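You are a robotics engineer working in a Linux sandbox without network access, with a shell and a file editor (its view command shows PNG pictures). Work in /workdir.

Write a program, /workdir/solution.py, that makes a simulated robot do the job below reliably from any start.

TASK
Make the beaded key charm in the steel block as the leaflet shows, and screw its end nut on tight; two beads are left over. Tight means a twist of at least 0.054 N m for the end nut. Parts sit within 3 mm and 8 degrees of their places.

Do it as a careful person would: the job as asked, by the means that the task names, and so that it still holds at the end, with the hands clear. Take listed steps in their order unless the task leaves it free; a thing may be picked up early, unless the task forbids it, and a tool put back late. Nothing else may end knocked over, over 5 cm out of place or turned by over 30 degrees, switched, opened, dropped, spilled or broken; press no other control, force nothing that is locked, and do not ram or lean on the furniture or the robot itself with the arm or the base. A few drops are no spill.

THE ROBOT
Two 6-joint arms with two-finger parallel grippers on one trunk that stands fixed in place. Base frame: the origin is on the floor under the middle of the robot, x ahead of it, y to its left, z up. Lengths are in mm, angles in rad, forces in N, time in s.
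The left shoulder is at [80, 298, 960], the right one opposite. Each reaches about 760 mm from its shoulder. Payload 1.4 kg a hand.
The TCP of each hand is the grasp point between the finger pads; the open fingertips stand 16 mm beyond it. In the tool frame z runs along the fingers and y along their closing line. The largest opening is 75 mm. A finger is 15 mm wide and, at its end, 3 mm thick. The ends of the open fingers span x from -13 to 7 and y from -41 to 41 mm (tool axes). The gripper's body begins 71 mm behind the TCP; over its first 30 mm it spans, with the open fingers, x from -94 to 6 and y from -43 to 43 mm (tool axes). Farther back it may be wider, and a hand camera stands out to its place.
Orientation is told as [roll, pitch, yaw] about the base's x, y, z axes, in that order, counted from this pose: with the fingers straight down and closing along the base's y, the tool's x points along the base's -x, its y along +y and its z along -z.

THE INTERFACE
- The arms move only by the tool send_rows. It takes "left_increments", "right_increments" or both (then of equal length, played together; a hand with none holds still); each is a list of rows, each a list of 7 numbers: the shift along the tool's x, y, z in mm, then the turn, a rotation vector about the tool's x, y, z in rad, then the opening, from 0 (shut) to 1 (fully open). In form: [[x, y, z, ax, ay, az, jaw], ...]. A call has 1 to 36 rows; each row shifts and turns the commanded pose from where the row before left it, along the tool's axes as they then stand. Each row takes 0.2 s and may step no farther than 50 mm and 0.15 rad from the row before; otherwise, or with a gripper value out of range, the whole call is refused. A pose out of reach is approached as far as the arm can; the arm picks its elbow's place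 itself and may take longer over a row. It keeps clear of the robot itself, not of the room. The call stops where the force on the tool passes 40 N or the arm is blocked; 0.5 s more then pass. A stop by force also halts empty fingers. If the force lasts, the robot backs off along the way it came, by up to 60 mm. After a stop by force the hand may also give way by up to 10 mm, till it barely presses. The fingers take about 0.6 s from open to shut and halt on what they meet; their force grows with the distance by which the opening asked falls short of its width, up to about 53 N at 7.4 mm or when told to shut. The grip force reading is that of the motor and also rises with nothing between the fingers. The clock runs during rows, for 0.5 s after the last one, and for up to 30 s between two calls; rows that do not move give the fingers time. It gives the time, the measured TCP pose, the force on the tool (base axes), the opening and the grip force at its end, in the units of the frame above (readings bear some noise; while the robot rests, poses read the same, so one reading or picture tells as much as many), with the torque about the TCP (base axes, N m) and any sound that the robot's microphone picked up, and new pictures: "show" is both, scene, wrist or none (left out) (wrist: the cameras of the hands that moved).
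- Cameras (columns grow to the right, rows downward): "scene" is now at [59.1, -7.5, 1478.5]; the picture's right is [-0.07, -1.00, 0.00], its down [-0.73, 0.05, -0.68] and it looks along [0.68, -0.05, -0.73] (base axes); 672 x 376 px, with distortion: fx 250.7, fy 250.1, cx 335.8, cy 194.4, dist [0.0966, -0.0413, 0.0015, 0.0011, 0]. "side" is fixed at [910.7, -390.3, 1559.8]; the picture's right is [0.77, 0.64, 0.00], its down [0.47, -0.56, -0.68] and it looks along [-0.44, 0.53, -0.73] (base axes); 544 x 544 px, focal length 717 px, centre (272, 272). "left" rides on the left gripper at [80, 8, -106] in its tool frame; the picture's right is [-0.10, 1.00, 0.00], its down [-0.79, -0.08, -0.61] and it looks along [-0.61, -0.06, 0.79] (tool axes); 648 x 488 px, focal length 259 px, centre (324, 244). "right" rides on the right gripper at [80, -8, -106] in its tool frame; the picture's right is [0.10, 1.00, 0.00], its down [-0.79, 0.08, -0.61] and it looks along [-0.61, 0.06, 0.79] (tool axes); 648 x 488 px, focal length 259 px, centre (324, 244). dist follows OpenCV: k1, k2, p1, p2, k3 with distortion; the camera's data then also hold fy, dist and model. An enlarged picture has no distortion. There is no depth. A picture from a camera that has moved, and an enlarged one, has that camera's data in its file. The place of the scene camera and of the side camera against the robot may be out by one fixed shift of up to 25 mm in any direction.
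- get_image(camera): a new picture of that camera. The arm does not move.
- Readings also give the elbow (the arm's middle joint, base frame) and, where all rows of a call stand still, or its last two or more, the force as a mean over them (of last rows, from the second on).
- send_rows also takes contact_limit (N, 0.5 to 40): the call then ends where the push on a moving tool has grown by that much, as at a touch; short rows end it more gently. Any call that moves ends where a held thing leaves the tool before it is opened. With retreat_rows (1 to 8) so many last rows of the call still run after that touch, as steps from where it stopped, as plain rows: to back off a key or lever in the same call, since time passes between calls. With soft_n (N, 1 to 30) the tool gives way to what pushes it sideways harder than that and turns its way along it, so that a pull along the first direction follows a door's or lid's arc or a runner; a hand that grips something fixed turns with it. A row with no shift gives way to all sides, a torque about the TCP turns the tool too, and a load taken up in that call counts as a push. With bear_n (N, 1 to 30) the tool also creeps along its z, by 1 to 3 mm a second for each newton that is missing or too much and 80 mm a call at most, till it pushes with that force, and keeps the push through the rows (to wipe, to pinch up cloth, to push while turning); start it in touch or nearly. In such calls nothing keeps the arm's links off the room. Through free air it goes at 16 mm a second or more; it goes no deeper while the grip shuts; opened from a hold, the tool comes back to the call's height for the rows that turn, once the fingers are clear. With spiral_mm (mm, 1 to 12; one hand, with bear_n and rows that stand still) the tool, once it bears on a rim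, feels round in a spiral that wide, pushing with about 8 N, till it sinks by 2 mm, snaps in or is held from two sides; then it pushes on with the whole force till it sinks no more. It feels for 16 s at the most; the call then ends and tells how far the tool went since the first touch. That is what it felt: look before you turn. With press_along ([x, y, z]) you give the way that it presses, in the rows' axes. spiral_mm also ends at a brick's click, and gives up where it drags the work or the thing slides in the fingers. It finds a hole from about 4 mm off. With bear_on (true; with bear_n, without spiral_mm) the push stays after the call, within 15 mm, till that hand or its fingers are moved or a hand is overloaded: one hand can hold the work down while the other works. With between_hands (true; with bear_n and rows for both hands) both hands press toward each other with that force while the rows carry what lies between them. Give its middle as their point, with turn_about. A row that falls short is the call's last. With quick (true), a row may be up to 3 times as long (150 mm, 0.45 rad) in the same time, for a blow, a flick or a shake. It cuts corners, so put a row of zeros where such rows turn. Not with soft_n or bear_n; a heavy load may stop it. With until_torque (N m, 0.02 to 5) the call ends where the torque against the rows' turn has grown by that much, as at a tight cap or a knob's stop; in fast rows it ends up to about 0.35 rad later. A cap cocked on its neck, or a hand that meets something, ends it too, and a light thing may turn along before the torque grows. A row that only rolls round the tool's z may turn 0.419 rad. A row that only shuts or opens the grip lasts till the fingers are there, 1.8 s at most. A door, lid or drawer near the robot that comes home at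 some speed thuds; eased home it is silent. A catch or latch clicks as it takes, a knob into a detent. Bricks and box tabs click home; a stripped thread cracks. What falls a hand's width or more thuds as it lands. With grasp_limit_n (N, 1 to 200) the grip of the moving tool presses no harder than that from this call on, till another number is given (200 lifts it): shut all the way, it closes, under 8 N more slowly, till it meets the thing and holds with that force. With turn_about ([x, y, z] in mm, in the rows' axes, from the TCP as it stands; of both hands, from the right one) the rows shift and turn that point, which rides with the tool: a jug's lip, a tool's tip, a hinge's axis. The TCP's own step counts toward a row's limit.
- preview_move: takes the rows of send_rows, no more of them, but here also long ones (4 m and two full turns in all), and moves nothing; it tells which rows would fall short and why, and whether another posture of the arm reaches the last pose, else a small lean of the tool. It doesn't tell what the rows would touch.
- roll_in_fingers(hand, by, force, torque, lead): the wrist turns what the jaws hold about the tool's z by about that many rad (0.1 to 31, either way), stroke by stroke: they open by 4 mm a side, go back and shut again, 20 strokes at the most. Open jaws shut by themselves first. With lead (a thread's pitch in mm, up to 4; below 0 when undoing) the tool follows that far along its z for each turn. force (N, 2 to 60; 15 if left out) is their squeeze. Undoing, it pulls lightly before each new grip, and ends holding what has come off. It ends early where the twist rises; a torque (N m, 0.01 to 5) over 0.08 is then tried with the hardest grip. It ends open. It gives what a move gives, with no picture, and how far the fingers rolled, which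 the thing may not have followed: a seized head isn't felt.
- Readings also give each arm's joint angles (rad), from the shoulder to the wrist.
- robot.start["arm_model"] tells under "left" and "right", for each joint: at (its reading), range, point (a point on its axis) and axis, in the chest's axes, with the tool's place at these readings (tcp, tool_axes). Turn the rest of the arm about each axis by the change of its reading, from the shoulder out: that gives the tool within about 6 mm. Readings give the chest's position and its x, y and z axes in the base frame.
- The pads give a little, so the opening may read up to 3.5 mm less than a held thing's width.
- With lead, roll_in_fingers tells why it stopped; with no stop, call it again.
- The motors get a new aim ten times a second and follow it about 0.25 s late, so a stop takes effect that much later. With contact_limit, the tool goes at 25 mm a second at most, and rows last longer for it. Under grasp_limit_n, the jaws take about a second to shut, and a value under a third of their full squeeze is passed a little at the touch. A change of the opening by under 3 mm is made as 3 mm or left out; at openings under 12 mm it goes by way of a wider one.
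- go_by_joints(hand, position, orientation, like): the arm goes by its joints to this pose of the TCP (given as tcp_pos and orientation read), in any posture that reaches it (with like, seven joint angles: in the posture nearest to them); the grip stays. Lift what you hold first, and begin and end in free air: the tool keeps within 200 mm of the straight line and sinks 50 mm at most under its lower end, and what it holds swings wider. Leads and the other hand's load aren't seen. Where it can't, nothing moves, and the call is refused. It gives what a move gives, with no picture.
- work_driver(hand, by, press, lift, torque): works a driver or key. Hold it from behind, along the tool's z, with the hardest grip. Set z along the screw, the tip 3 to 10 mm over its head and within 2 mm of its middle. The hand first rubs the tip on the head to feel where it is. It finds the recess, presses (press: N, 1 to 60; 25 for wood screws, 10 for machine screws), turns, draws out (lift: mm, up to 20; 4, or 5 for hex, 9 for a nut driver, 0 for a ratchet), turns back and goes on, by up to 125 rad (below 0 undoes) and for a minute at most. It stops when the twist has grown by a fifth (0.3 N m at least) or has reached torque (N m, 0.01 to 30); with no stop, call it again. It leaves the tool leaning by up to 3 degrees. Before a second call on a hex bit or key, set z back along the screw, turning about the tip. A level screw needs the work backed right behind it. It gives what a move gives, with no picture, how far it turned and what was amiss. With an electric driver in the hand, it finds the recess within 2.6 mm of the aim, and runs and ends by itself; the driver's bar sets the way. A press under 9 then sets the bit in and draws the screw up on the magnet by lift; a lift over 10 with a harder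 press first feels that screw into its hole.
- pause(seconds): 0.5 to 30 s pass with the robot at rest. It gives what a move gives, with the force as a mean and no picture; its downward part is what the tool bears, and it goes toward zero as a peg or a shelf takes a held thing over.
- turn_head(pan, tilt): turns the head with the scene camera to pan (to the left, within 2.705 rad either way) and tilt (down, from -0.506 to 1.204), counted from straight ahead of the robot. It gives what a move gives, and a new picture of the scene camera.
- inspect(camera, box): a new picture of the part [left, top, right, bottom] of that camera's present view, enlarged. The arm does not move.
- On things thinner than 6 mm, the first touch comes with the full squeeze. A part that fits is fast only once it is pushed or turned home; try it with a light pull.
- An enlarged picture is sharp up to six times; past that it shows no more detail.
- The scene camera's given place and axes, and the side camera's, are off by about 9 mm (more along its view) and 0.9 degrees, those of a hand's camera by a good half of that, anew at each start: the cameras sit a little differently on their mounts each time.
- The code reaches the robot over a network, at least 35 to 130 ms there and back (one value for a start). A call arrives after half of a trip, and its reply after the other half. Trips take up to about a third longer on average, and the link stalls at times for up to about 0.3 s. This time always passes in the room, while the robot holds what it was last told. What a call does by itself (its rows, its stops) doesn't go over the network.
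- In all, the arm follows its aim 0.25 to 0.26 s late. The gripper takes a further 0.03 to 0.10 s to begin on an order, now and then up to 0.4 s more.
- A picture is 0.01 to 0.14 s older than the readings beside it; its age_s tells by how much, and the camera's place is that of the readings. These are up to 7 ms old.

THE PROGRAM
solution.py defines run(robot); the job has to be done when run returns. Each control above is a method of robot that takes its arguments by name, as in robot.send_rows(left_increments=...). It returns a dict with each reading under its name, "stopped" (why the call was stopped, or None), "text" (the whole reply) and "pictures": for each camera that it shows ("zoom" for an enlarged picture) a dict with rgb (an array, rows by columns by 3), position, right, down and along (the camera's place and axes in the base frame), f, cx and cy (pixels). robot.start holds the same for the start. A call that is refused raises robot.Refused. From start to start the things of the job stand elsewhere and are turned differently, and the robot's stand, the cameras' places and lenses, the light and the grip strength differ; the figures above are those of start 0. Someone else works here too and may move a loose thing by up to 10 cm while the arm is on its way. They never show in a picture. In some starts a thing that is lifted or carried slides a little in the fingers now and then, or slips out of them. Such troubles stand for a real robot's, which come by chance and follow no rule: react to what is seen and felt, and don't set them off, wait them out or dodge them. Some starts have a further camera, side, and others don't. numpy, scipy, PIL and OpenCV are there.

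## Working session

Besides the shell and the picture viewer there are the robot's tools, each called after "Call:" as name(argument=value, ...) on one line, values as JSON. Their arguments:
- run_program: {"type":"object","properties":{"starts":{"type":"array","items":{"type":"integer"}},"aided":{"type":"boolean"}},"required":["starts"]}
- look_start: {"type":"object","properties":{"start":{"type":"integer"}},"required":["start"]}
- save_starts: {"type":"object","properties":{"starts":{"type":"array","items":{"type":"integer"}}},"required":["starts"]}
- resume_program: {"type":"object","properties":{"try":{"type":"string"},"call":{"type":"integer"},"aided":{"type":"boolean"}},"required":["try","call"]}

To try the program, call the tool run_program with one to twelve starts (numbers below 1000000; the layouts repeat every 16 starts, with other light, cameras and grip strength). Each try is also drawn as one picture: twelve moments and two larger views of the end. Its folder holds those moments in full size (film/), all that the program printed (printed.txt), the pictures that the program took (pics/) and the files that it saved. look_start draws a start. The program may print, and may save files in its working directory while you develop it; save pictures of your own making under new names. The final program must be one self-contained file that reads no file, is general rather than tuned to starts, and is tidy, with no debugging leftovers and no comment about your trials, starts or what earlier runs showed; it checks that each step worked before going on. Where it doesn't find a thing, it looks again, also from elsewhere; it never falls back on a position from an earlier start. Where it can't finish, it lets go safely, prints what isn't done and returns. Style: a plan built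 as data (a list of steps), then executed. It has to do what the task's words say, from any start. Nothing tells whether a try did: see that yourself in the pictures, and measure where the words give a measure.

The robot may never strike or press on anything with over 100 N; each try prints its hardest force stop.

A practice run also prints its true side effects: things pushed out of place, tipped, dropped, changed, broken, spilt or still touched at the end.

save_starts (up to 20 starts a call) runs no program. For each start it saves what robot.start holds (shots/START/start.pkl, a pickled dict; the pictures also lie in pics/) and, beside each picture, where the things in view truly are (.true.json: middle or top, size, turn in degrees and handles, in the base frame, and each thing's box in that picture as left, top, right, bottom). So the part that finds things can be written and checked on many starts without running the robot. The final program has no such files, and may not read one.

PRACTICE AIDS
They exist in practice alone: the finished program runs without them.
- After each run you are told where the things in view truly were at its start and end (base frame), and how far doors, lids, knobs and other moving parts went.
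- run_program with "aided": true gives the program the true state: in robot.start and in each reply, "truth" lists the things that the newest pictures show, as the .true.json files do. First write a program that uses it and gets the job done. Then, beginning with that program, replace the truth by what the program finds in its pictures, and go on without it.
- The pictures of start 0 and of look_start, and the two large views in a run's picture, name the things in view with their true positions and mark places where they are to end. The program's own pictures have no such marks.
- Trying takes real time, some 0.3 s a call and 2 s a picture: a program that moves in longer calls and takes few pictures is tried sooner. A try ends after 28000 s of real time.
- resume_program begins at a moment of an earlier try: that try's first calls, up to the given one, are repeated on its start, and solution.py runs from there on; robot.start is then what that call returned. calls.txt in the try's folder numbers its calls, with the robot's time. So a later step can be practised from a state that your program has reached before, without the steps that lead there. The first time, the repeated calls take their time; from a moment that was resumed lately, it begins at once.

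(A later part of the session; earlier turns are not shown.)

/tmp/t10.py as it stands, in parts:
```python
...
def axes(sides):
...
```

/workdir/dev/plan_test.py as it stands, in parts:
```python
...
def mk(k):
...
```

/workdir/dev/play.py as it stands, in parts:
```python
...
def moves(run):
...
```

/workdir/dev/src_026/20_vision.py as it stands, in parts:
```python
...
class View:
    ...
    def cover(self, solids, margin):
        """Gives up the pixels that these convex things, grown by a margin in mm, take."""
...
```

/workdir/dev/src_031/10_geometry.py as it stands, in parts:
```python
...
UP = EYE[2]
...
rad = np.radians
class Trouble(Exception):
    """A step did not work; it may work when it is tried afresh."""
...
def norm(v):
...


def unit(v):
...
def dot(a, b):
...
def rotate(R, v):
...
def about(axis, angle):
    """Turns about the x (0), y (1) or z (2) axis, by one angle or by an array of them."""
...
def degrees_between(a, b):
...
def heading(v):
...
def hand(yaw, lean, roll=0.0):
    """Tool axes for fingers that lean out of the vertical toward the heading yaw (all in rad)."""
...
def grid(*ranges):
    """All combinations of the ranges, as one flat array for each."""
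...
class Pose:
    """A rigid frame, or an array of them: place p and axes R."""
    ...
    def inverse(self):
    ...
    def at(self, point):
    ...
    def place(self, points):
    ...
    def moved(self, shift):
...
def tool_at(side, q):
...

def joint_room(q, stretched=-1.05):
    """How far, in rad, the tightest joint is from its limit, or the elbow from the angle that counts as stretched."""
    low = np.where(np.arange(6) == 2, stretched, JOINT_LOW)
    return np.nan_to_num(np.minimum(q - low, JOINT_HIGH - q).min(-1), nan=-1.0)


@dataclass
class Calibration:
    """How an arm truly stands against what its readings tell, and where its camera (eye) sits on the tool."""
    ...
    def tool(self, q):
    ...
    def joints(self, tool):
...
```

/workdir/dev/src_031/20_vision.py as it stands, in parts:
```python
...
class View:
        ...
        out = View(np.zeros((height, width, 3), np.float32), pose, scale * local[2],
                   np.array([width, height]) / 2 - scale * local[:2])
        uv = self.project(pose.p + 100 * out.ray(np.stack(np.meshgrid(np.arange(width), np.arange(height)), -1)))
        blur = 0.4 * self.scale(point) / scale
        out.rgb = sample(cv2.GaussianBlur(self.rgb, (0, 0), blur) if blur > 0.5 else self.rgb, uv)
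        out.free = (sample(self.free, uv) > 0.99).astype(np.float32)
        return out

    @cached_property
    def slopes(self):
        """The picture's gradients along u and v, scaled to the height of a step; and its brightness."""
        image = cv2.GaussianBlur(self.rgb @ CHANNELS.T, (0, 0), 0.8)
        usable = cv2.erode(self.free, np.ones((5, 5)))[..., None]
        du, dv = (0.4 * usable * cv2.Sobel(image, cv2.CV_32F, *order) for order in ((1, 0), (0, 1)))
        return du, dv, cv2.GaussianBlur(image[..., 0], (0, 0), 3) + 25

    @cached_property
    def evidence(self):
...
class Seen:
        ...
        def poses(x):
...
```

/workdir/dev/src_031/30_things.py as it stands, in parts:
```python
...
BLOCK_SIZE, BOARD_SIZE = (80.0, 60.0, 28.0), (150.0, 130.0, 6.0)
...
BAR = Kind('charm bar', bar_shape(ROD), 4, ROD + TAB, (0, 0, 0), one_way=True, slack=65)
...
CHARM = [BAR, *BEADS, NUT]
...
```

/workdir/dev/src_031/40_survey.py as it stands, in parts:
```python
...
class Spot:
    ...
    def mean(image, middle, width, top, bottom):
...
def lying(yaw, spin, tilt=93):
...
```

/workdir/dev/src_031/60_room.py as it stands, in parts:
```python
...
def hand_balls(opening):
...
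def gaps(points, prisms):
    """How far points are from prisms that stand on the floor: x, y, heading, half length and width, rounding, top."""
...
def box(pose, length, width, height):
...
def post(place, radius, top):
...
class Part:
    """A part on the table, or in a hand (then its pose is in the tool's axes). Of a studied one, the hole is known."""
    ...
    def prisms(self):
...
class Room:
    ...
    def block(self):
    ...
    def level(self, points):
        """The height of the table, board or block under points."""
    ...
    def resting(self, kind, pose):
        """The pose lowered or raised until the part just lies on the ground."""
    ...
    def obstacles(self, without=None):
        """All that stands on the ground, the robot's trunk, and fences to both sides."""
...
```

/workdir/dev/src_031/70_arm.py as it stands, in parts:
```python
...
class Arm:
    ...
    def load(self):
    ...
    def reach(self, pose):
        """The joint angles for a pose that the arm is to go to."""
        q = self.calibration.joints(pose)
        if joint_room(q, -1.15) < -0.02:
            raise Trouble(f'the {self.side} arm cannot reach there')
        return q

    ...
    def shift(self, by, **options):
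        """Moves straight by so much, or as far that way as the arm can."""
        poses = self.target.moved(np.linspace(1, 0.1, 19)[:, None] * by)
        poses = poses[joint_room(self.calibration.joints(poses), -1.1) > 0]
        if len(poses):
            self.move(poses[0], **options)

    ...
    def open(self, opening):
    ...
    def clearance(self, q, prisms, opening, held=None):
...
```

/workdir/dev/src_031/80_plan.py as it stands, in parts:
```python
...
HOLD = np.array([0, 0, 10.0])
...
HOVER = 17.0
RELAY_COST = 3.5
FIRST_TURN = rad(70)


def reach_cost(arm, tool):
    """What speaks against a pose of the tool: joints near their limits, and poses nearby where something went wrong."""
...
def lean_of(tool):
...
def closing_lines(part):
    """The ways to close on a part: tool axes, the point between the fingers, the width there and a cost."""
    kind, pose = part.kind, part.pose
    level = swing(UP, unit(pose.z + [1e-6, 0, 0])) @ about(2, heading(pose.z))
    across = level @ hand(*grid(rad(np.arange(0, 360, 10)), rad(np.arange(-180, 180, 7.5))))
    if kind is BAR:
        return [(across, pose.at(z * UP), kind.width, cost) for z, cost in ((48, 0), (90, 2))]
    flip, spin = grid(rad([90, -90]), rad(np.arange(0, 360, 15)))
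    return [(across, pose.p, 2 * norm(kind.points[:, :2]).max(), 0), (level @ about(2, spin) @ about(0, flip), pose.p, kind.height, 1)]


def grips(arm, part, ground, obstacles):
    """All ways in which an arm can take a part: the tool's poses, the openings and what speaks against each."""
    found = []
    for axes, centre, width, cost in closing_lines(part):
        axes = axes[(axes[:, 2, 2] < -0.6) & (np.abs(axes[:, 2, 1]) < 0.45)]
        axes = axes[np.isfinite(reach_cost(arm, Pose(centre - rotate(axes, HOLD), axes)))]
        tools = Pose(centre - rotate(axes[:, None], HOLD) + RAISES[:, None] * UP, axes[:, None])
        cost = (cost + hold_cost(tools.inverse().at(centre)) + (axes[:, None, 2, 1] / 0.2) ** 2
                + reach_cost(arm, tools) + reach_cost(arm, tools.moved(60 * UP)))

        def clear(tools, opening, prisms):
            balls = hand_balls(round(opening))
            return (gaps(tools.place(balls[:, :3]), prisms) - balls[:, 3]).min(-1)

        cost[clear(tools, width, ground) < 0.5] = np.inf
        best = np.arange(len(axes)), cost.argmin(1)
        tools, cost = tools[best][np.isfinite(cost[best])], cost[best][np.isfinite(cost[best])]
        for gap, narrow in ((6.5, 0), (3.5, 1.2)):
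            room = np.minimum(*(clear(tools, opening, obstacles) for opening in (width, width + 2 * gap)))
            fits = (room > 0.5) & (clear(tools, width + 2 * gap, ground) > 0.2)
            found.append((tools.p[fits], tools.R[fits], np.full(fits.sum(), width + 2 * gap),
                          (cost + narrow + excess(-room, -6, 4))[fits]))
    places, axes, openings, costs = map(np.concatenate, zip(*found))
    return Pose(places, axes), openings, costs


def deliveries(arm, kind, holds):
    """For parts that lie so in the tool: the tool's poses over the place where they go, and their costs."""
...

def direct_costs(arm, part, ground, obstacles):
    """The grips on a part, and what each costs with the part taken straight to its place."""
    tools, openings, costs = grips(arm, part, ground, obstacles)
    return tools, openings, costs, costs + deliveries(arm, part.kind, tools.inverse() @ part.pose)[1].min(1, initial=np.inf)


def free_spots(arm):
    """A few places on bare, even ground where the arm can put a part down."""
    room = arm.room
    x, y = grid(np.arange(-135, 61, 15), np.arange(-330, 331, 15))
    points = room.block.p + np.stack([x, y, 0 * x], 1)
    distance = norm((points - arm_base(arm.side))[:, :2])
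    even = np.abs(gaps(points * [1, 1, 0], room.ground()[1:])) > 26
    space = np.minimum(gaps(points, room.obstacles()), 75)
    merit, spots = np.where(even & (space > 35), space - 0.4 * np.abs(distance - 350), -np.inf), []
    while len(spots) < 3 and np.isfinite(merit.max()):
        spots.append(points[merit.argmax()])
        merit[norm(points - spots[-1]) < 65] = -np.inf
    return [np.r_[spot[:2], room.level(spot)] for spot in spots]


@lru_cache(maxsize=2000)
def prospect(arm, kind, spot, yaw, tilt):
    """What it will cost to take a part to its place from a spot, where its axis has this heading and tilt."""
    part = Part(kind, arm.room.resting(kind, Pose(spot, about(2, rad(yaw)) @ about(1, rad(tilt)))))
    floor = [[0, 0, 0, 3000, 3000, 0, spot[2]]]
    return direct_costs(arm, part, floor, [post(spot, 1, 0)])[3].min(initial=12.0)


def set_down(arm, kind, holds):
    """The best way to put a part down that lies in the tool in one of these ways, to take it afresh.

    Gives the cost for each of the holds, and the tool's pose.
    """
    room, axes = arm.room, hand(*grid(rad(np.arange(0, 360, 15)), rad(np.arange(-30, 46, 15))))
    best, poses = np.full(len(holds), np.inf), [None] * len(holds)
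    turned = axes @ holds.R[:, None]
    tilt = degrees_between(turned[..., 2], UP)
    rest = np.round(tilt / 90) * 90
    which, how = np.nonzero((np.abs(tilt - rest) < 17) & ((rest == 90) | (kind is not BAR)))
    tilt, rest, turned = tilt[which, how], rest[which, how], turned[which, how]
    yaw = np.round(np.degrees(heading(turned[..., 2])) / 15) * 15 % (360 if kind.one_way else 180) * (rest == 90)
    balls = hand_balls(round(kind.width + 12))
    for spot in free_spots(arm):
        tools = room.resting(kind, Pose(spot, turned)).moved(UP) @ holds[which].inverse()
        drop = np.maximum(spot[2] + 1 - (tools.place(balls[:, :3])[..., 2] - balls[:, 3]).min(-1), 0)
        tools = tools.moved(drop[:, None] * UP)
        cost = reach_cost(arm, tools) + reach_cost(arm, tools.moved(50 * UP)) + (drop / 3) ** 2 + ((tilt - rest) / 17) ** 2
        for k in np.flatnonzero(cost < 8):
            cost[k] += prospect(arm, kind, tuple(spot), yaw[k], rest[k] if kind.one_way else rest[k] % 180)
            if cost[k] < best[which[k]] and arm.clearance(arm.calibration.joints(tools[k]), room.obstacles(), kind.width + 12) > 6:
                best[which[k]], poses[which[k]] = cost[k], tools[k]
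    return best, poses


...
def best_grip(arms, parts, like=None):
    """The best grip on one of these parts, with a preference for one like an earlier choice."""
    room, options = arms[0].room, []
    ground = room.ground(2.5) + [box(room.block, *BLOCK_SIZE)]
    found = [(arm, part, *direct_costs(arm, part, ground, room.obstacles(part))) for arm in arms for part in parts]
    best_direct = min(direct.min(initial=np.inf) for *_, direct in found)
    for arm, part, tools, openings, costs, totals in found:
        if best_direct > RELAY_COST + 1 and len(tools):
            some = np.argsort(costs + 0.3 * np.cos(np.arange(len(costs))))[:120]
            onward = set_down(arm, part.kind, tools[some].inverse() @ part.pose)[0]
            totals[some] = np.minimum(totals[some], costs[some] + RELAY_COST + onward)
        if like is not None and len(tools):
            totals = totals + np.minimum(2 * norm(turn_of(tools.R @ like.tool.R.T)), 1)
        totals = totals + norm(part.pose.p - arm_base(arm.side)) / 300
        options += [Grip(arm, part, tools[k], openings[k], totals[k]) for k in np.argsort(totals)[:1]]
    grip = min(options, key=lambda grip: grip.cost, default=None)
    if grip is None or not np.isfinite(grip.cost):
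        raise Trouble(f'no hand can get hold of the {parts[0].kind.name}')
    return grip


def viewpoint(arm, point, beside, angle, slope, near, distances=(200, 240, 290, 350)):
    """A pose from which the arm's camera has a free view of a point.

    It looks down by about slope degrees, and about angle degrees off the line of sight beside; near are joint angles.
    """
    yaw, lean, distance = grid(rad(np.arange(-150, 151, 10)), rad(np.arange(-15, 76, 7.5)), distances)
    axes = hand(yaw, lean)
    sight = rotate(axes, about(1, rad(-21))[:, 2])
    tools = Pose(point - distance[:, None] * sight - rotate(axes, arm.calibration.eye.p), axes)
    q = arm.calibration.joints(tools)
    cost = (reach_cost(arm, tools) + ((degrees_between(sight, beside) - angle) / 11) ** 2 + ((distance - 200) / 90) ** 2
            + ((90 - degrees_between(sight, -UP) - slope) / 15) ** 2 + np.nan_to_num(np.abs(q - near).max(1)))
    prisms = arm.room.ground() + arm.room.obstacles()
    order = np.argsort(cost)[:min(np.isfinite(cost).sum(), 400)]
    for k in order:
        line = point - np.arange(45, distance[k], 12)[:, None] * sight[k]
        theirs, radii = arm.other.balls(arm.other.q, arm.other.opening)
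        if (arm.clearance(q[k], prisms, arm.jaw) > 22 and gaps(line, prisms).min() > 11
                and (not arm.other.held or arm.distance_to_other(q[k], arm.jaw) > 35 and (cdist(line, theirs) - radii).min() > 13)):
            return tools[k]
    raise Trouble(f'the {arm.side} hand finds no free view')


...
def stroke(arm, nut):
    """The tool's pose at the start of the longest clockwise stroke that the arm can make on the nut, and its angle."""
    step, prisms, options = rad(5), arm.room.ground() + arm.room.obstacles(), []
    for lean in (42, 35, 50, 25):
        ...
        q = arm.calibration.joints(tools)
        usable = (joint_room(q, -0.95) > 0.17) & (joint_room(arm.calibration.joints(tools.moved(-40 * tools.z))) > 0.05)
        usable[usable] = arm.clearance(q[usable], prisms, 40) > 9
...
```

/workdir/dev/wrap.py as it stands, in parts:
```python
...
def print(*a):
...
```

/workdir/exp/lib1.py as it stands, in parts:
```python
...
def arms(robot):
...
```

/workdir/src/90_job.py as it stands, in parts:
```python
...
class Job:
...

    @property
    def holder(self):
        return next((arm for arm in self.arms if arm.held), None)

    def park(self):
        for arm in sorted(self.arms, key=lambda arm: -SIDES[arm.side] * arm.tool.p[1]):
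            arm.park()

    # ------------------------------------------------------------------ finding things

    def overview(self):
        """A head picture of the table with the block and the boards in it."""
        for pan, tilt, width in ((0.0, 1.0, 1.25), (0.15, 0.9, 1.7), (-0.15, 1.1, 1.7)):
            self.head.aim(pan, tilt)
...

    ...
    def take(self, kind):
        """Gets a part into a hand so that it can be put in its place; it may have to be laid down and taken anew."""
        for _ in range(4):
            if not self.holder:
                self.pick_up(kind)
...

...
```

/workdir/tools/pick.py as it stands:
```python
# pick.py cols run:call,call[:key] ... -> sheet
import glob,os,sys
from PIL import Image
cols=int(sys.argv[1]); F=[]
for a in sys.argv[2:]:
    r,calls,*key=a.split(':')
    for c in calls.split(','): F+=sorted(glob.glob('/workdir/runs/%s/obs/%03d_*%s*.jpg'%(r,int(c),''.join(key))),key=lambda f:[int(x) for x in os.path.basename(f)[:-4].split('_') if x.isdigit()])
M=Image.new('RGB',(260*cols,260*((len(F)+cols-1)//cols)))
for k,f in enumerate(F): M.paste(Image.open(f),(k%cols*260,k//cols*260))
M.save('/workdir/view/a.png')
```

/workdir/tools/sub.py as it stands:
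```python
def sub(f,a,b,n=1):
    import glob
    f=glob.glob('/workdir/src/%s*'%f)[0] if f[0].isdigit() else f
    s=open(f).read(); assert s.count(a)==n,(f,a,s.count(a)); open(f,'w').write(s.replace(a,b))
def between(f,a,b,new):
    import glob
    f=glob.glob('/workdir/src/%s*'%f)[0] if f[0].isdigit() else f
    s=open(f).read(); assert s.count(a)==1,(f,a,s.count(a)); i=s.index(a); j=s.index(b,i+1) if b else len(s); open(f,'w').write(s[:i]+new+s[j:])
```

```bash
cd /workdir; cat > /tmp/a.py <<'E'
exec(open('dev/lab.py').read())
import glob,pickle
rows=[]
for f in sorted(glob.glob('runs/02[6-9]*/moves.pkl')+glob.glob('runs/031*/moves.pkl')):
    fh=open(f,'rb')
    while True:
        try: r=pickle.load(fh)
        except EOFError: break
        side,names,q0,path,sent,q,ok=r[:7]
        if len(path)==0: continue
        e=min(path[:,2].min(),q0[2])
        rows.append((e,path[-1,2],q[2],q0[2],norm(tool_at(side,q).p-tool_at(side,path[-1]).p),ok,f[5:17],names[1]))
R=np.array([r[:6] for r in rows],float)
for lo in np.arange(-1.3,-0.4,0.05):
    m=(R[:,1]>=lo)&(R[:,1]<lo+0.05)
    if m.any(): print('%.2f n %d lag mean %.1f max %.1f  dq %.3f sd %.3f notok %d'%(lo,m.sum(),R[m,4].mean(),R[m,4].max(),(R[m,2]-R[m,1]).mean(),(R[m,2]-R[m,1]).std(),(R[m,5]==0).sum()))
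for r in sorted(rows)[:22]: print(np.round(r[:5],2),*r[5:])
E
python /tmp/a.py; python tools/pick.py 6 031_start61:435,450
```

```text
-1.25 n 1 lag mean 24.7 max 24.7  dq 0.140 sd 0.000 notok 1
-1.10 n 4 lag mean 13.8 max 21.9  dq 0.031 sd 0.041 notok 1
-1.05 n 2 lag mean 4.0 max 5.6  dq -0.053 sd 0.046 notok 0
-1.00 n 1 lag mean 2.1 max 2.1  dq -0.013 sd 0.000 notok 1
-0.95 n 64 lag mean 2.2 max 9.8  dq -0.003 sd 0.019 notok 1
-0.90 n 84 lag mean 1.9 max 8.3  dq -0.002 sd 0.016 notok 0
-0.85 n 48 lag mean 2.5 max 9.6  dq -0.002 sd 0.015 notok 0
-0.80 n 99 lag mean 3.0 max 11.3  dq 0.016 sd 0.111 notok 6
-0.75 n 144 lag mean 2.5 max 33.2  dq 0.012 sd 0.082 notok 4
-0.70 n 157 lag mean 5.6 max 551.8  dq 0.009 sd 0.073 notok 2
-0.65 n 182 lag mean 2.6 max 33.6  dq 0.004 sd 0.046 notok 4
-0.60 n 74 lag mean 2.1 max 6.3  dq -0.002 sd 0.010 notok 2
-0.55 n 81 lag mean 2.1 max 12.8  dq 0.001 sd 0.011 notok 1
-0.50 n 132 lag mean 2.0 max 11.8  dq 0.005 sd 0.039 notok 3
-0.45 n 222 lag mean 1.7 max 5.7  dq 0.000 sd 0.007 notok 1
[-1.21 -1.21 -1.07 -0.87 24.72] False 029_start62/ shift
[-1.15 -0.91 -0.9  -1.15  7.29] True 027_start22/ settle
[ -1.12   0.42  -1.03  -1.12 454.07] False 031_start62/ put_down
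[-1.09 -1.09 -1.03 -1.03 21.85] False 031_start62/ shift
[-1.08 -1.08 -1.12 -0.87 19.78] True 031_start62/ shift
[-1.08 -1.08 -1.02 -1.03 10.91] True 031_start62/ shift
[-1.07 -0.26 -0.3  -1.07  8.15] True 029_start62/ park
[-1.06 -1.06 -1.01 -0.82  2.69] True 027_start22/ tighten
[-1.06 -0.95 -0.98 -1.06  3.72] True 027_start22/ settle
[-1.05 -1.05 -1.15 -0.95  5.62] True 027_start22/ tighten
[-1.05 -1.05 -1.06 -0.03  2.41] True 027_start22/ tighten
[-1.02 -0.49 -0.48 -1.02  2.95] True 031_start62/ park
[-1.01  0.23  0.25 -1.01  3.4 ] True 027_start22/ park
[-0.99  0.25  0.25 -0.99  9.64] True 029_start59/ park
[-0.98 -0.98 -0.99 -0.77  2.15] False 029_start59/ bring
[-0.98 -0.95 -0.97 -0.98  2.43] True 027_start22/ settle
[-0.98 -0.79 -0.79 -0.98  1.14] True 027_start22/ turn_nut
[-0.97 -0.95 -0.97 -0.97  1.74] True 027_start22/ settle
[-0.97 -0.94 -0.96 -0.97  1.38] True 027_start22/ settle
[-0.97 -0.94 -0.92 -0.97  1.26] True 027_start22/ settle
[-0.97 -0.79 -0.79 -0.97  7.41] True 027_start22/ turn_nut
[-0.97 -0.79 -0.79 -0.97  4.1 ] True 027_start22/ turn_nut
```

View /workdir/view/a.png

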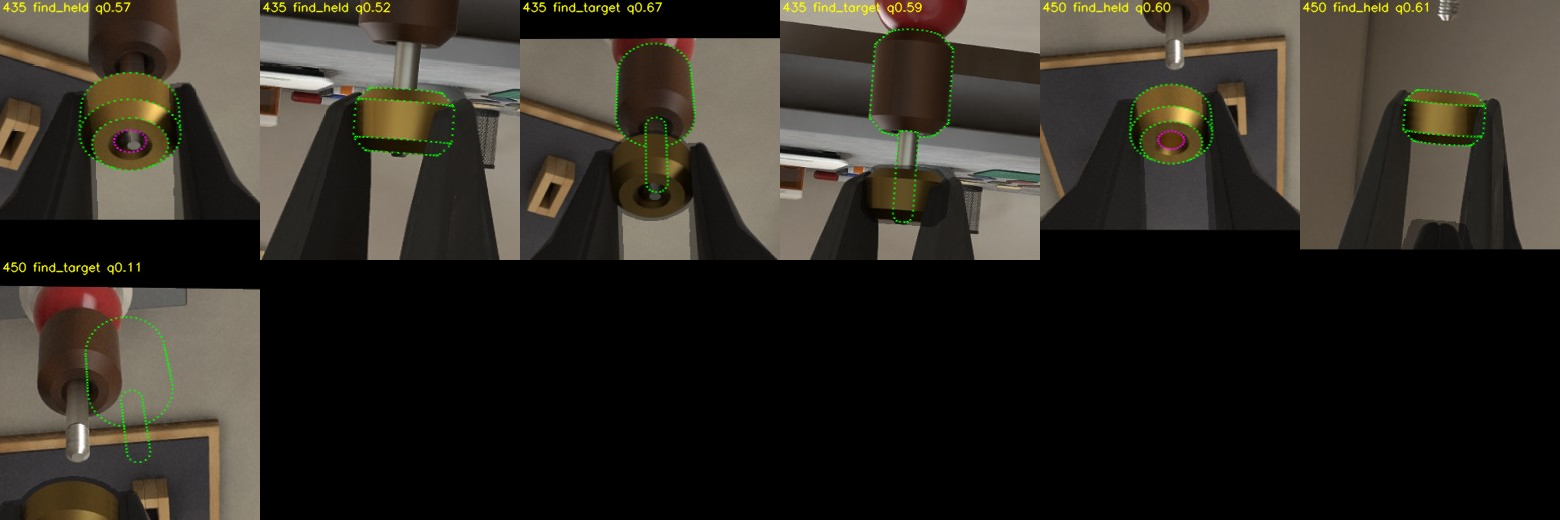

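```bash
cd /workdir; cat dev/plan_test.py; sed -n 1,75p dev/lab.py | cut -c1-170 | grep -n "^def " ; ls runs/031_start49/cp_*
```

```text
exec(open('/workdir/dev/lab.py').read())
class Fake: start=pickle.load(open('/workdir/shots/0/start.pkl','rb'))
T=pickle.load(open('/workdir/dev/truth.pkl','rb')); K={k.name:k for k in CHARM+LEFT_OVER}
def mk(k):
    job=Job(Fake); room=job.room; t={x['name']:x for x in T[k]}
    room.landmarks=[(s,on_table(*t[n]['centre'][:2],rad(t[n]['yaw']))) for s,n in ((BLOCK,'slotted steel block'),(BOARD,'bar board'),(BOARD,'bead board'))]
    room.leaflet=Pose(room.block.p+[150,0,0])
    for arm,off in zip(job.arms,([-1.1,-.4,-.1,4.6,2.9,-4.3],[-.4,.2,0,3.6,.2,1.2])):
        arm.calibration=Calibration(arm.side,arm.calibration.eye,np.r_[rad(off),14,0,-3,np.zeros(8)]); arm.q=arm.calibration.joints(arm.parking)
    for x in T[k]:
        if x['name'] in K:
            kind=K[x['name']]; R=about(2,rad(x['yaw']))@about(1,rad(x['tilt'])); p=np.array(x['centre'],float)
            if kind is BAR: p[2]=762; room.stand=p
            room.parts.append(Part(kind,Pose(p,R)))
    return job
if __name__=='__main__':
  for k in map(int,sys.argv[1:]):
    try: job=mk(k)
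    except KeyError as e: print(k,'incomplete',e); continue
    out=[]
    for kind in CHARM:
        parts=[p for p in job.room.parts if p.kind is kind]; t0=time.time()
        if not parts: continue
        try:
            g=best_grip(job.arms,parts); h=g.tool.inverse()@g.part.pose; tools,c=deliveries(g.arm,kind,h[None]); d=tools[0,c[0].argmin()]
            out.append('%s/%.0f %s c%.1f l%.0f z%.0f o%.0f >%.0f,%.0f(%.1f) %.1fs'%(kind.name.replace('round ','')[:3],degrees_between(g.part.pose.z,UP),g.arm.side[0],g.cost,lean_of(g.tool),h.p[2],g.opening,np.degrees(heading(d.z-d.R[:,0])),lean_of(d),c.min(),time.time()-t0))
            job.room.parts.remove(g.part)
        except Trouble as e: out.append(str(e))
        job.room.stack.append(kind)
    print(k,' | '.join(out)); print('   stroke',[(np.degrees(a),lean_of(s),np.degrees(heading(s.z))) for s,a in [stroke(arm,job.room.place_of(NUT).p) for arm in job.arms] if s is not None].__repr__().replace('np.float64','')[:200])
6:def loadpic(path):
8:def draw(view,items,zoom=1,label=''):
16:def sheet(ims,cols,out='/workdir/view/a.png'):
20:def pose_of(r,h):
22:def hand_view(p,cal,q):
24:def calibrate(D,verbose=False):
42:def head_sets():
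54:def load_obs(path):
59:def obs_files(run,call=None,key=''):
61:def load_job(path): return _U(open(path,'rb')).load()[2]
runs/031_start49/cp_0.pkl
runs/031_start49/cp_112.pkl
runs/031_start49/cp_133.pkl
runs/031_start49/cp_144.pkl
runs/031_start49/cp_157.pkl
runs/031_start49/cp_177.pkl
runs/031_start49/cp_201.pkl
runs/031_start49/cp_218.pkl
runs/031_start49/cp_24.pkl
runs/031_start49/cp_244.pkl
runs/031_start49/cp_255.pkl
runs/031_start49/cp_278.pkl
runs/031_start49/cp_302.pkl
runs/031_start49/cp_31.pkl
runs/031_start49/cp_317.pkl
runs/031_start49/cp_337.pkl
runs/031_start49/cp_355.pkl
runs/031_start49/cp_368.pkl
runs/031_start49/cp_387.pkl
runs/031_start49/cp_406.pkl
runs/031_start49/cp_425.pkl
runs/031_start49/cp_43.pkl
runs/031_start49/cp_444.pkl
runs/031_start49/cp_463.pkl
runs/031_start49/cp_482.pkl
runs/031_start49/cp_501.pkl
runs/031_start49/cp_520.pkl
runs/031_start49/cp_539.pkl
runs/031_start49/cp_558.pkl
runs/031_start49/cp_56.pkl
runs/031_start49/cp_569.pkl
runs/031_start49/cp_96.pkl
```

```bash
cd /workdir; sed -i 's/room.stand=p/room.stand=Pose(p,about(2,rad(x["yaw"])))/' dev/plan_test.py; cat > dev/cover.py <<'E'
__name__='x'
exec(open('/workdir/dev/plan_test.py').read())
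def chain(job,part):
    """simulates take(); gives number of relays or a failure word"""
    kind=part.kind
    for n in range(4):
        try: g=best_grip(job.arms,[part])
        except Trouble: return 'nogrip%d'%n
        job.room.parts.remove(part); hold=g.tool.inverse()@part.pose; arm=g.arm
        direct=deliveries(arm,kind,hold[None])[1].min()
        if direct<RELAY_COST+1: return n
        (onward,),(tool,)=set_down(arm,kind,hold[None])
        if direct<RELAY_COST+onward+1: return n
        if tool is None: return 'nospot'
        part=Part(kind,job.room.resting(kind,tool@hold))
        if gaps(part.pose.place(kind.points),job.room.obstacles()).min()<0: return 'collides'
        job.room.parts.append(part)
    return 'loop'
import collections
what,N=sys.argv[1],int(sys.argv[2]); rng=np.random.default_rng(int(sys.argv[3]) if len(sys.argv)>3 else 0); res=collections.Counter(); t0=time.time()
while sum(res.values())<N:
    k=rng.integers(16)
    try: job=mk(k)
    except KeyError: continue
    prospect.cache_clear(); room=job.room; n=0 if what=='bar' else rng.integers(1,9); kind=CHARM[n]
    try:
        for kk in CHARM[:n+1]: room.parts.remove(next(p for p in room.parts if p.kind is kk))
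    except StopIteration: continue
    room.stack=CHARM[:n]
    if kind is BAR: pose=Pose(room.block.p+[rng.normal(0,50),rng.normal(-70,70),0],lying(rng.uniform(0,360),rng.uniform(0,180)))@Pose(-48*UP)
    else: pose=Pose(room.block.p+[rng.normal(0,45),rng.normal(0,60),0],about(2,rng.uniform(0,6.3))@about(1,rad(rng.choice([0,90,90,180]))))
    pose=room.resting(kind,pose); pts=pose.place(kind.points)
    if gaps(pts,room.obstacles()).min()<-0.1 or np.ptp(room.level(pts))>7: continue
    part=Part(kind,pose); room.parts.append(part); r=chain(job,part); res[r]+=1
    if isinstance(r,str): print(k,kind.name[:11],np.round(part.middle-room.block.p),'block',room.block.p[:2],'axis',np.round(pose.z,1),'gap %.0f'%gaps(pts,room.obstacles(part)).min(),r)
print(dict(res),'%.1fs each'%((time.time()-t0)/N))
E
python dev/cover.py bar 30 > /tmp/b.txt 2>&1 & python dev/cover.py bead 80 > /tmp/c.txt 2>&1; wait; cat /tmp/b.txt /tmp/c.txt
```

```text
13 charm bar [-10. -25.   6.] block [462. 118.] axis [ 1.   0.1 -0.1] gap 20 nogrip0
10 charm bar [18. 24.  6.] block [462.  18.] axis [-0.1 -1.  -0.1] gap 2 nogrip0
2 charm bar [-5. 28.  6.] block [562.  18.] axis [-0.5 -0.9 -0.1] gap 5 nogrip0
9 charm bar [   2. -122.   12.] block [512.  18.] axis [ 1.  -0.1 -0.1] gap 3 nogrip0
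10 charm bar [ 14. -45.   6.] block [462.  18.] axis [-1.   0.1 -0.1] gap 23 nogrip0
8 charm bar [-60.  38.   6.] block [462.  68.] axis [-0.8 -0.6 -0.1] gap 15 loop
9 charm bar [  34. -222.    6.] block [512.  18.] axis [-0.7 -0.7 -0.1] gap 45 nogrip0
3 charm bar [ -18. -143.   12.] block [462. -32.] axis [-0.2 -1.  -0.1] gap 19 loop
0 charm bar [  28. -228.   12.] block [512.  68.] axis [ 1.   0.2 -0.1] gap 2 loop
3 charm bar [-50. -53.   6.] block [462. -32.] axis [-0.9  0.5 -0.1] gap 22 loop
7 charm bar [ -62. -237.   11.] block [512. -32.] axis [ 1.  -0.1 -0.1] gap 14 loop
2 charm bar [-73.  43.  11.] block [562.  18.] axis [-0.4  0.9 -0.1] gap 15 loop
{'nogrip0': 6, 0: 7, 1: 11, 'loop': 6} 2.2s each
2 round red b [10. 21. 37.] block [562.  18.] axis [-1.   0.1  0. ] gap 0 nogrip0
15 brass space [  2. 120.  14.] block [462. -32.] axis [-1.  -0.2  0. ] gap 0 nogrip0
3 end nut [ 45. -10.   8.] block [462. -32.] axis [-0. -0. -1.] gap 7 nogrip0
2 teal facete [41. 22.  8.] block [562.  18.] axis [ 0. -0. -1.] gap 0 nogrip0
8 brass space [  9. -23.  36.] block [462.  68.] axis [ 1. -0.  0.] gap 0 nogrip0
9 round red b [66. 17.  9.] block [512.  18.] axis [0.6 0.8 0. ] gap 26 nogrip0
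3 brass space [10. 51.  8.] block [462. -32.] axis [0.4 0.9 0. ] gap 4 nogrip0
15 end nut [ 43. -23.   8.] block [462. -32.] axis [0. 0. 1.] gap 5 nogrip0
8 round red b [46. -9.  9.] block [462.  68.] axis [0.8 0.6 0. ] gap 6 nogrip0
2 round birch [43. 33.  9.] block [562.  18.] axis [0. 0. 1.] gap 2 nogrip0
10 end nut [39.  7.  8.] block [462.  18.] axis [ 0.  0. -1.] gap 1 nogrip0
{0: 54, 'nogrip0': 11, 1: 15} 0.3s each
```

```bash
cd /workdir; python - <<'E'
exec(open('tools/sub.py').read())
sub('10',"def joint_room(q, stretched=-1.05):","def joint_room(q, stretched=-0.95):")
sub('70',"if joint_room(q, -1.15) < -0.02:","if joint_room(q, -1.04) < -0.02:")
sub('70',"poses[joint_room(self.calibration.joints(poses), -1.1) > 0]","poses[joint_room(self.calibration.joints(poses), -1.0) > 0]")
sub('80',"(joint_room(q, -0.95) > 0.17)","(joint_room(q) > 0.17)")
sub('80',"for z, cost in ((48, 0), (90, 2))]","for z, cost in ((48, 0), (70, 1), (25, 2), (95, 2))]")
sub('80',"(axes[:, 2, 2] < -0.6)","(axes[:, 2, 2] < -0.35)")
sub('80',"""def grips(arm, part, ground, obstacles):
    \"\"\"All ways in which an arm can take a part: the tool's poses, the openings and what speaks against each.\"\"\"
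    found = []
""","""def hand_clearance(tools, opening, prisms):
    balls = hand_balls(round(opening))
    return (gaps(tools.place(balls[:, :3]), prisms) - balls[:, 3]).min(-1)


def grips(arm, part, lying_there=None):
    \"\"\"All ways in which an arm can take a part: the tool's poses, the openings and what speaks against each.\"\"\"
    ground, obstacles = arm.room.ground(2.5) + [box(arm.room.block, *BLOCK_SIZE)], arm.room.obstacles(part)
    found = []
""".replace(", lying_there=None",""))
sub('80',"""
        def clear(tools, opening, prisms):
            balls = hand_balls(round(opening))
            return (gaps(tools.place(balls[:, :3]), prisms) - balls[:, 3]).min(-1)

        cost[clear(tools""","""        cost[hand_clearance(tools""")
sub('80',"*(clear(tools, opening, obstacles)","*(hand_clearance(tools, opening, obstacles)")
sub('80',"(clear(tools, width + 2 * gap, ground)","(hand_clearance(tools, width + 2 * gap, ground)")
sub('80',"def direct_costs(arm, part, ground, obstacles):","def direct_costs(arm, part):")
sub('80',"grips(arm, part, ground, obstacles)","grips(arm, part)")
sub('80',"""    floor = [[0, 0, 0, 3000, 3000, 0, spot[2]]]
    return direct_costs(arm, part, floor, [post(spot, 1, 0)])[3].min(initial=12.0)
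""","""    return direct_costs(arm, part)[3].min(initial=12.0)
""")
sub('80',"""    part = Part(kind, arm.room.resting(kind, Pose(spot, about(2, rad(yaw)) @ about(1, rad(tilt)))))
""","""    part = Part(kind, laid(arm.room, kind, spot, about(2, rad(yaw)) @ about(1, rad(tilt))))
""")
sub('80',"@lru_cache(maxsize=2000)",'''def laid(room, kind, spot, axes):
    """The pose of a part with these axes whose middle lies on a spot."""
    return room.resting(kind, Pose(spot, axes) @ Pose(-kind.middle))


@lru_cache(maxsize=2000)''')
sub('80',"tools = room.resting(kind, Pose(spot, turned)).moved(UP) @ holds[which].inverse()","poses = laid(room, kind, spot, turned)\n        tools = poses.moved(UP) @ holds[which].inverse()")
sub('80',"""        for k in np.flatnonzero(cost < 8):
""","""        cost[gaps(poses.place(kind.balls[:, :3]), room.obstacles()).min(-1, initial=np.inf) < 18] = np.inf
        for k in np.flatnonzero(cost < 8):
""")
sub('80',"best, poses = np.full(len(holds), np.inf), [None] * len(holds)","best, chosen = np.full(len(holds), np.inf), [None] * len(holds)")
sub('80',"best[which[k]], poses[which[k]] = cost[k], tools[k]\n    return best, poses","best[which[k]], chosen[which[k]] = cost[k], tools[k]\n    return best, chosen")
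sub('80',"""    room, options = arms[0].room, []
    ground = room.ground(2.5) + [box(room.block, *BLOCK_SIZE)]
    found = [(arm, part, *direct_costs(arm, part, ground, room.obstacles(part))) for arm in arms for part in parts]
""","""    options = []
    found = [(arm, part, *direct_costs(arm, part)) for arm in arms for part in parts]
""")
sub('80',"while len(spots) < 3 and","while len(spots) < 4 and")
sub('30',"""    @cached_property
    def turns(self):""","""    @property
    def middle(self):
        return 48 * UP * (self is BAR)

    @property
    def balls(self):
        \"\"\"Balls that take it in: x, y, z, radius.\"\"\"
        if self is BAR:
            return np.array([(0, 0, z, 9 if z < 10 else 3) for z in range(-8, 114, 12)], float)
        return np.array([(0, 0, 0, norm(self.points).max())])

    @cached_property
    def turns(self):""")
between('60',"""    @property
    def middle(self):""","@dataclass\nclass Room",'''    @property
    def middle(self):
        return self.pose.at(self.kind.middle)

    def balls(self):
        return np.c_[self.pose.place(self.kind.balls[:, :3]), self.kind.balls[:, 3]]


''')
sub('90',"        prospect.cache_clear()\n","")
sub('90',"""        for _ in range(4):
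            if not self.holder:""","""        prospect.cache_clear()
        for _ in range(4):
            if not self.holder:""")
s=open('dev/cover.py').read()
s=s.replace("pts=pose.place(kind.points)\n","pts=np.concatenate([pose.place(kind.points),pose.place(kind.balls[:,:3])])\n")
open('dev/cover.py','w').write(s)
E
python dev/cover.py bar 30 > /tmp/b.txt 2>&1 & python dev/cover.py bead 80 > /tmp/c.txt 2>&1; wait; cat /tmp/b.txt; tail -1 /tmp/c.txt; python dev/plan_test.py 1 2 11 14 | cut -c1-520
```

```text
Still running in the background as job /tmp/bash_jobs.1000/21658c5be679 (pid 8134).
```

```bash
cat /tmp/b.txt /tmp/c.txt; ps aux | grep "dev/" | head -5; kill -- -$(cat /tmp/bash_jobs.1000/21658c5be679/pid)
```

```text
2 round red b [10. 21. 37.] block [562.  18.] axis [-1.   0.1  0. ] gap 0 nogrip0
15 brass space [  2. 120.  14.] block [462. -32.] axis [-1.  -0.2  0. ] gap 0 nogrip0
3 end nut [ 45. -10.   8.] block [462. -32.] axis [-0. -0. -1.] gap 7 nogrip0
2 teal facete [41. 22.  8.] block [562.  18.] axis [ 0. -0. -1.] gap 0 nogrip0
9 round red b [66. 17.  9.] block [512.  18.] axis [0.6 0.8 0. ] gap 26 nogrip0
3 brass space [10. 51.  8.] block [462. -32.] axis [0.4 0.9 0. ] gap 4 nogrip0
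15 end nut [ 43. -23.   8.] block [462. -32.] axis [0. 0. 1.] gap 5 nogrip0
8 round red b [46. -9.  9.] block [462.  68.] axis [0.8 0.6 0. ] gap 6 nogrip0
2 round birch [43. 33.  9.] block [562.  18.] axis [0. 0. 1.] gap 2 nogrip0
10 end nut [39.  7.  8.] block [462.  18.] axis [ 0.  0. -1.] gap 1 nogrip0
{0: 53, 'nogrip0': 10, 1: 17} 1.1s each
agent      445  0.0  0.1   6024  5036 ?        Ss   10:33   0:00 bash /dev/fd/3
agent     8133  0.0  0.0   6024  3256 ?        S    17:36   0:00 bash /dev/fd/3
agent     8134  0.0  0.0   5764  2896 ?        S    17:36   0:00 bash /dev/fd/3
agent     8156  0.0  0.0   6024  3256 ?        S    17:46   0:00 bash /dev/fd/3
```

```bash
cd /workdir; python - <<'E'
exec(open('tools/sub.py').read())
sub('80',"""def grips(arm, part):
    \"\"\"All ways in which an arm can take a part: the tool's poses, the openings and what speaks against each.\"\"\"
""","""def grips(arm, part, direct_only=False):
    \"\"\"The ways in which an arm can take a part.

    Gives the tool's poses, the openings, the costs, and the costs with the part taken straight to its place.
    \"\"\"
""")
sub('80',"""        axes = axes[np.isfinite(reach_cost(arm, Pose(centre - rotate(axes, HOLD), axes)))]
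""","""        tools = Pose(centre - rotate(axes, HOLD), axes)
        tools = tools[np.isfinite(reach_cost(arm, tools))]
        axes = tools.R[np.isfinite(delivery_cost(arm, part, tools))] if direct_only else tools.R
""")
sub('80',"""    return Pose(places, axes), openings, costs
""","""    return Pose(places, axes), openings, costs, costs + delivery_cost(arm, part, Pose(places, axes))
""")
between('80',"def direct_costs(","def free_spots(",'''def delivery_cost(arm, part, tools):
    return deliveries(arm, part.kind, tools.inverse() @ part.pose)[1].min(1, initial=np.inf)


''')
sub('80',"direct_costs(arm, part)[3]","grips(arm, part, direct_only=True)[3]")
sub('80',"*direct_costs(arm, part))","*grips(arm, part))")
sub('80',"""        for k in np.flatnonzero(cost < 8):
            cost[k] += prospect(""","""        for k in np.argsort(cost)[:(cost < 8).sum()]:
            if cost[k] >= best[which[k]]:
                continue
            cost[k] += prospect(""")
E
timeout 500 python -m cProfile -s cumtime dev/cover.py bar 4 2>&1 | head -32 | cut -c1-150
```

```text
9 charm bar [   5. -122.   12.] block [512.  18.] axis [ 1.  -0.1 -0.1] gap 0 loop
10 charm bar [ 11. -45.   6.] block [462.  18.] axis [-1.   0.1 -0.1] gap 2 nogrip0
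{0: 1, 1: 1, 'loop': 1, 'nogrip0': 1} 5.8s each
         10913263 function calls (10896580 primitive calls) in 23.643 seconds

   Ordered by: cumulative time

   ncalls  tottime  percall  cumtime  percall filename:lineno(function)
    542/1    0.008    0.000   23.646   23.646 {built-in method builtins.exec}
        1    0.001    0.001   23.646   23.646 cover.py:1(<module>)
        4    0.000    0.000   23.119    5.780 cover.py:3(chain)
        8    0.001    0.000   22.988    2.874 80_plan.py:181(best_grip)
       15    0.249    0.017   21.469    1.431 80_plan.py:133(set_down)
    18281   10.464    0.001   13.536    0.001 60_room.py:33(gaps)
      461    0.177    0.000   12.224    0.027 80_plan.py:57(grips)
      445    0.009    0.000   10.696    0.024 80_plan.py:126(prospect)
    12908    0.100    0.000    8.247    0.001 80_plan.py:52(hand_clearance)
      505    0.008    0.000    4.738    0.009 80_plan.py:121(laid)
      518    0.065    0.000    4.694    0.009 60_room.py:141(resting)
      582    0.231    0.000    4.199    0.007 60_room.py:127(level)
    11064    0.005    0.000    4.126    0.000 80_plan.py:76(<genexpr>)
     1746    0.002    0.000    3.957    0.002 60_room.py:130(<genexpr>)
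   225184    3.197    0.000    3.197    0.000 {method 'reduce' of 'numpy.ufunc' objects}
    50533    0.024    0.000    2.903    0.000 {method 'min' of 'numpy.ndarray' objects}
    50533    0.014    0.000    2.879    0.000 _methods.py:45(_amin)
    14268    0.060    0.000    2.517    0.000 10_geometry.py:209(joints)
    10148    0.076    0.000    2.424    0.000 80_plan.py:14(reach_cost)
   162455    0.318    0.000    2.228    0.000 10_geometry.py:96(__init__)
     4655    0.067    0.000    2.106    0.000 60_room.py:166(obstacles)
     2241    0.009    0.000    1.642    0.001 80_plan.py:102(delivery_cost)
     2248    0.086    0.000    1.523    0.001 80_plan.py:84(deliveries)
    64221    1.377    0.000    1.455    0.000 10_geometry.py:121(place)
```

```bash
cd /workdir; python - <<'E'
s=open('dev/cover.py').read()
s=s.replace("        if direct<RELAY_COST+1: return n\n","        LOG.append('%s c%.1f at %s ax %.0f lean %.0f d%.1f'%(arm.side[0],g.cost,np.round(part.middle-job.room.block.p)[:2],np.degrees(heading(part.pose.z)),lean_of(g.tool),direct))\n        if direct<RELAY_COST+1: return n\n")
s=s.replace("        if direct<RELAY_COST+onward+1: return n\n","        LOG[-1]+=' on%.1f'%onward\n        if direct<RELAY_COST+onward+1: return n\n")
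s=s.replace("r=chain(job,part)","LOG=[]; r=chain(job,part)").replace(".min(),r)",".min(),r,*LOG,sep=' ')")
open('dev/cover.py','w').write(s)
E
timeout 280 python dev/cover.py bar 14 0 > /tmp/b.txt 2>&1 & timeout 280 python dev/cover.py bar 14 1 > /tmp/c.txt 2>&1; wait; cat /tmp/b.txt /tmp/c.txt
```

```text
9 charm bar [   5. -122.   12.] block [512.  18.] axis [ 1.  -0.1 -0.1] gap 0 loop r c8.3 at [   5. -122.] ax -7 lean 12 dinf on0.7 r c5.2 at [-135. -330.] ax -90 lean -15 dinf on0.4 r c5.7 at [-135.  -90.] ax 150 lean 0 dinf on0.4 r c5.3 at [-135. -165.] ax 150 lean 0 dinf on0.4
10 charm bar [ 11. -45.   6.] block [462.  18.] axis [-1.   0.1 -0.1] gap 2 nogrip0
9 charm bar [  32. -224.    6.] block [512.  18.] axis [-0.7 -0.7 -0.1] gap 45 nogrip0
{0: 3, 1: 8, 'loop': 1, 'nogrip0': 2} 4.3s each
2 charm bar [-34. -60.  11.] block [562.  18.] axis [ 0.1 -1.  -0.1] gap 0 loop r c6.6 at [-34. -60.] ax -85 lean 40 dinf on1.2 r c5.5 at [-135. -315.] ax -90 lean -22 dinf on1.0 r c5.6 at [-135. -315.] ax -90 lean 15 dinf on1.0 r c5.6 at [-135. -315.] ax -90 lean 15 dinf on1.0
2 charm bar [-25. -94.   6.] block [562.  18.] axis [ 1.  -0.2 -0.1] gap 20 loop r c13.3 at [-25. -94.] ax -10 lean 12 dinf on1.0 r c5.6 at [-135. -315.] ax -90 lean -15 dinf on1.0 r c5.6 at [-135. -315.] ax -90 lean 15 dinf on1.0 r c5.6 at [-135. -315.] ax -90 lean 15 dinf on1.0
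{1: 8, 0: 4, 'loop': 2} 3.9s each
```

```bash
cd /workdir; python - <<'E'
exec(open('tools/sub.py').read())
between('80',"@lru_cache(maxsize=2000)","@dataclass\nclass Grip",'''@lru_cache(maxsize=2000)
def prospect(arm, kind, spot, yaw, spin, tilt):
    """What it will cost to take a part to its place from a spot where it lies turned like this."""
    return grips(arm, Part(kind, laid(arm.room, kind, spot, lying(yaw, spin, tilt))), direct_only=True)[3].min(initial=12.0)


def set_down(arm, kind, holds):
    """The best way to put a part down that lies in the tool in one of these ways, to take it afresh.

    Gives the cost for each of the holds, and the tool's pose.
    """
    room, obstacles = arm.room, arm.room.obstacles()
    best, chosen = np.full(len(holds), np.inf), [None] * len(holds)
    turned = hand(*grid(rad(np.arange(0, 360, 15)), rad(np.arange(-30, 46, 15)))) @ holds.R[:, None]
    tilt = degrees_between(turned[..., 2], UP)
    rest = np.round(tilt / 90) * 90
    which, how = np.nonzero((np.abs(tilt - rest) < 17) & ((rest == 90) | (kind is not BAR)))
    tilt, rest, turned = tilt[which, how], rest[which, how], turned[which, how]
    yaw = np.round(np.degrees(heading(turned[..., 2])) / 15) * 15 % (360 if kind.one_way else 180) * (rest == 90)
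    spin = np.round(np.degrees(np.arctan2(turned[:, 2, 1], -turned[:, 2, 0])) / 15) * 15 % 180 * (kind is BAR)
    balls = hand_balls(round(kind.width + 12))
    for spot in free_spots(arm):
        poses = laid(room, kind, spot, turned)
        tools = poses.moved(UP) @ holds[which].inverse()
        drop = np.maximum(spot[2] + 1 - (tools.place(balls[:, :3])[..., 2] - balls[:, 3]).min(-1), 0)
        tools = tools.moved(drop[:, None] * UP)
        cost = reach_cost(arm, tools) + reach_cost(arm, tools.moved(50 * UP)) + (drop / 3) ** 2 + ((tilt - rest) / 17) ** 2
        cost[gaps(poses.place(kind.balls[:, :3]), obstacles).min(-1) < 18] = np.inf
        for k in np.argsort(cost)[:(cost < 8).sum()]:
            if cost[k] < best[which[k]]:
                cost[k] += prospect(arm, kind, tuple(spot), yaw[k], spin[k], rest[k] if kind.one_way else rest[k] % 180)
            if cost[k] < best[which[k]] and arm.clearance(arm.calibration.joints(tools[k]), obstacles, kind.width + 12) > 6:
                best[which[k]], chosen[which[k]] = cost[k], tools[k]
    return best, chosen


''')
sub('80',"""def viewpoint(""",'''def best_shove(arms, part):
    """How to push a part into the open with shut fingers: the arm, the tool's pose beside the part, and the push."""
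    room, balls, options = arms[0].room, part.balls(), []
    others, ground = room.obstacles(part), room.ground()
    axes = hand(*grid(rad(np.arange(-150, 151, 15)), rad(np.arange(0, 61, 15))))
    level = room.level(part.middle)
    radius = 3 if part.kind is BAR else part.prisms()[0][5]
    for way in about(2, rad(np.arange(0, 360, 22.5)))[..., 0]:
        track = balls[:, :3] + np.arange(0, 41, 5)[:, None, None] * way
        space = (gaps(track, others) - balls[:, 3]).min(1)
        if space.min() < min(space[0], 0) - 2 or room.level(track[:, len(balls) // 2] + radius * way).max() > level:
            continue
        tip = np.r_[(part.middle - (radius + 12) * way)[:2], max(level + 3.5, part.middle[2] - 4)]
        tools, push = Pose(tip - 16 * axes[..., 2], axes), (12 + SHOVE) * way
        clear = np.min([hand_clearance(tools.moved(share * push), 2, others + ground + part.prisms() * (share == 0))
                        for share in (0, 0.25, 0.5, 0.75, 1)], 0)
        for arm in arms:
            cost = (reach_cost(arm, tools.moved(50 * UP)) + reach_cost(arm, tools.moved(push)) + way[0] - min(space[-1], 30) / 10
                    + np.where(clear > 1, 0, np.inf) + abs(dot(way, part.pose.z)) * 3 * (part.kind is BAR))
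            options.append((cost.min(), arm, tools[cost.argmin()], push))
    cost, *shove = min(options, key=lambda option: option[0], default=[np.inf])
    if not np.isfinite(cost):
        raise Trouble(f'no hand can get at the {part.kind.name}')
    return shove


def viewpoint(''')
sub('80',"RELAY_COST = 3.5\n","RELAY_COST = 3.5\nSHOVE = 40.0\n")
sub('80',"np.arange(0, 41, 5)[:, None, None] * way","np.linspace(0, SHOVE, 9)[:, None, None] * way")
s=open('dev/cover.py').read()
s=s.replace("        except Trouble: return 'nogrip%d'%n\n","""        except Trouble:
            try: arm,tool,push=best_shove(job.arms,part)
            except Trouble: return 'noshove%d'%n
            LOG.append('shove %s %s'%(arm.side[0],np.round(push[:2]))); part.pose=job.room.resting(kind,part.pose.moved(unit(push)*SHOVE)); continue
""").replace("for n in range(4)","for n in range(5)").replace("if isinstance(r,str):","if isinstance(r,str) or 'shove' in ''.join(LOG):")
open('dev/cover.py','w').write(s)
E
timeout 280 python dev/cover.py bar 25 0 > /tmp/b.txt 2>&1 & timeout 280 python dev/cover.py bead 80 0 > /tmp/c.txt 2>&1; wait; cat /tmp/b.txt /tmp/c.txt | cut -c1-260
```

```text
10 charm bar [ 11. -45.   6.] block [462.  18.] axis [-1.   0.1 -0.1] gap 2 noshove0
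9 charm bar [  60. -253.    6.] block [512.  18.] axis [-0.7 -0.7 -0.1] gap 45 2 shove r [ 37. -37.] r c8.0 at [  60. -253.] ax -134 lean 18 dinf on1.5 r c2.6 at [-135.  -90.] ax 150 lean -30 d1.1
{0: 7, 1: 15, 'noshove0': 1, 2: 2} 7.1s each
2 round red b [10. 21. 37.] block [562.  18.] axis [-1.   0.1  0. ] gap 0 noshove0
15 brass space [  2. 120.  14.] block [462. -32.] axis [-1.  -0.2  0. ] gap 0 noshove0
3 end nut [ 45. -10.   8.] block [462. -32.] axis [-0. -0. -1.] gap 7 noshove0
2 teal facete [41. 22.  8.] block [562.  18.] axis [ 0. -0. -1.] gap 0 noshove0
9 round red b [66. 17.  9.] block [512.  18.] axis [0.6 0.8 0. ] gap 26 noshove0
3 brass space [10. 51.  8.] block [462. -32.] axis [0.4 0.9 0. ] gap 4 noshove0
15 end nut [ 43. -23.   8.] block [462. -32.] axis [0. 0. 1.] gap 5 noshove0
8 round red b [46. -9.  9.] block [462.  68.] axis [0.8 0.6 0. ] gap 6 noshove0
2 round birch [43. 33.  9.] block [562.  18.] axis [0. 0. 1.] gap 2 noshove0
10 end nut [39.  7.  8.] block [462.  18.] axis [ 0.  0. -1.] gap 1 noshove0
{0: 53, 'noshove0': 10, 1: 17} 0.8s each
```

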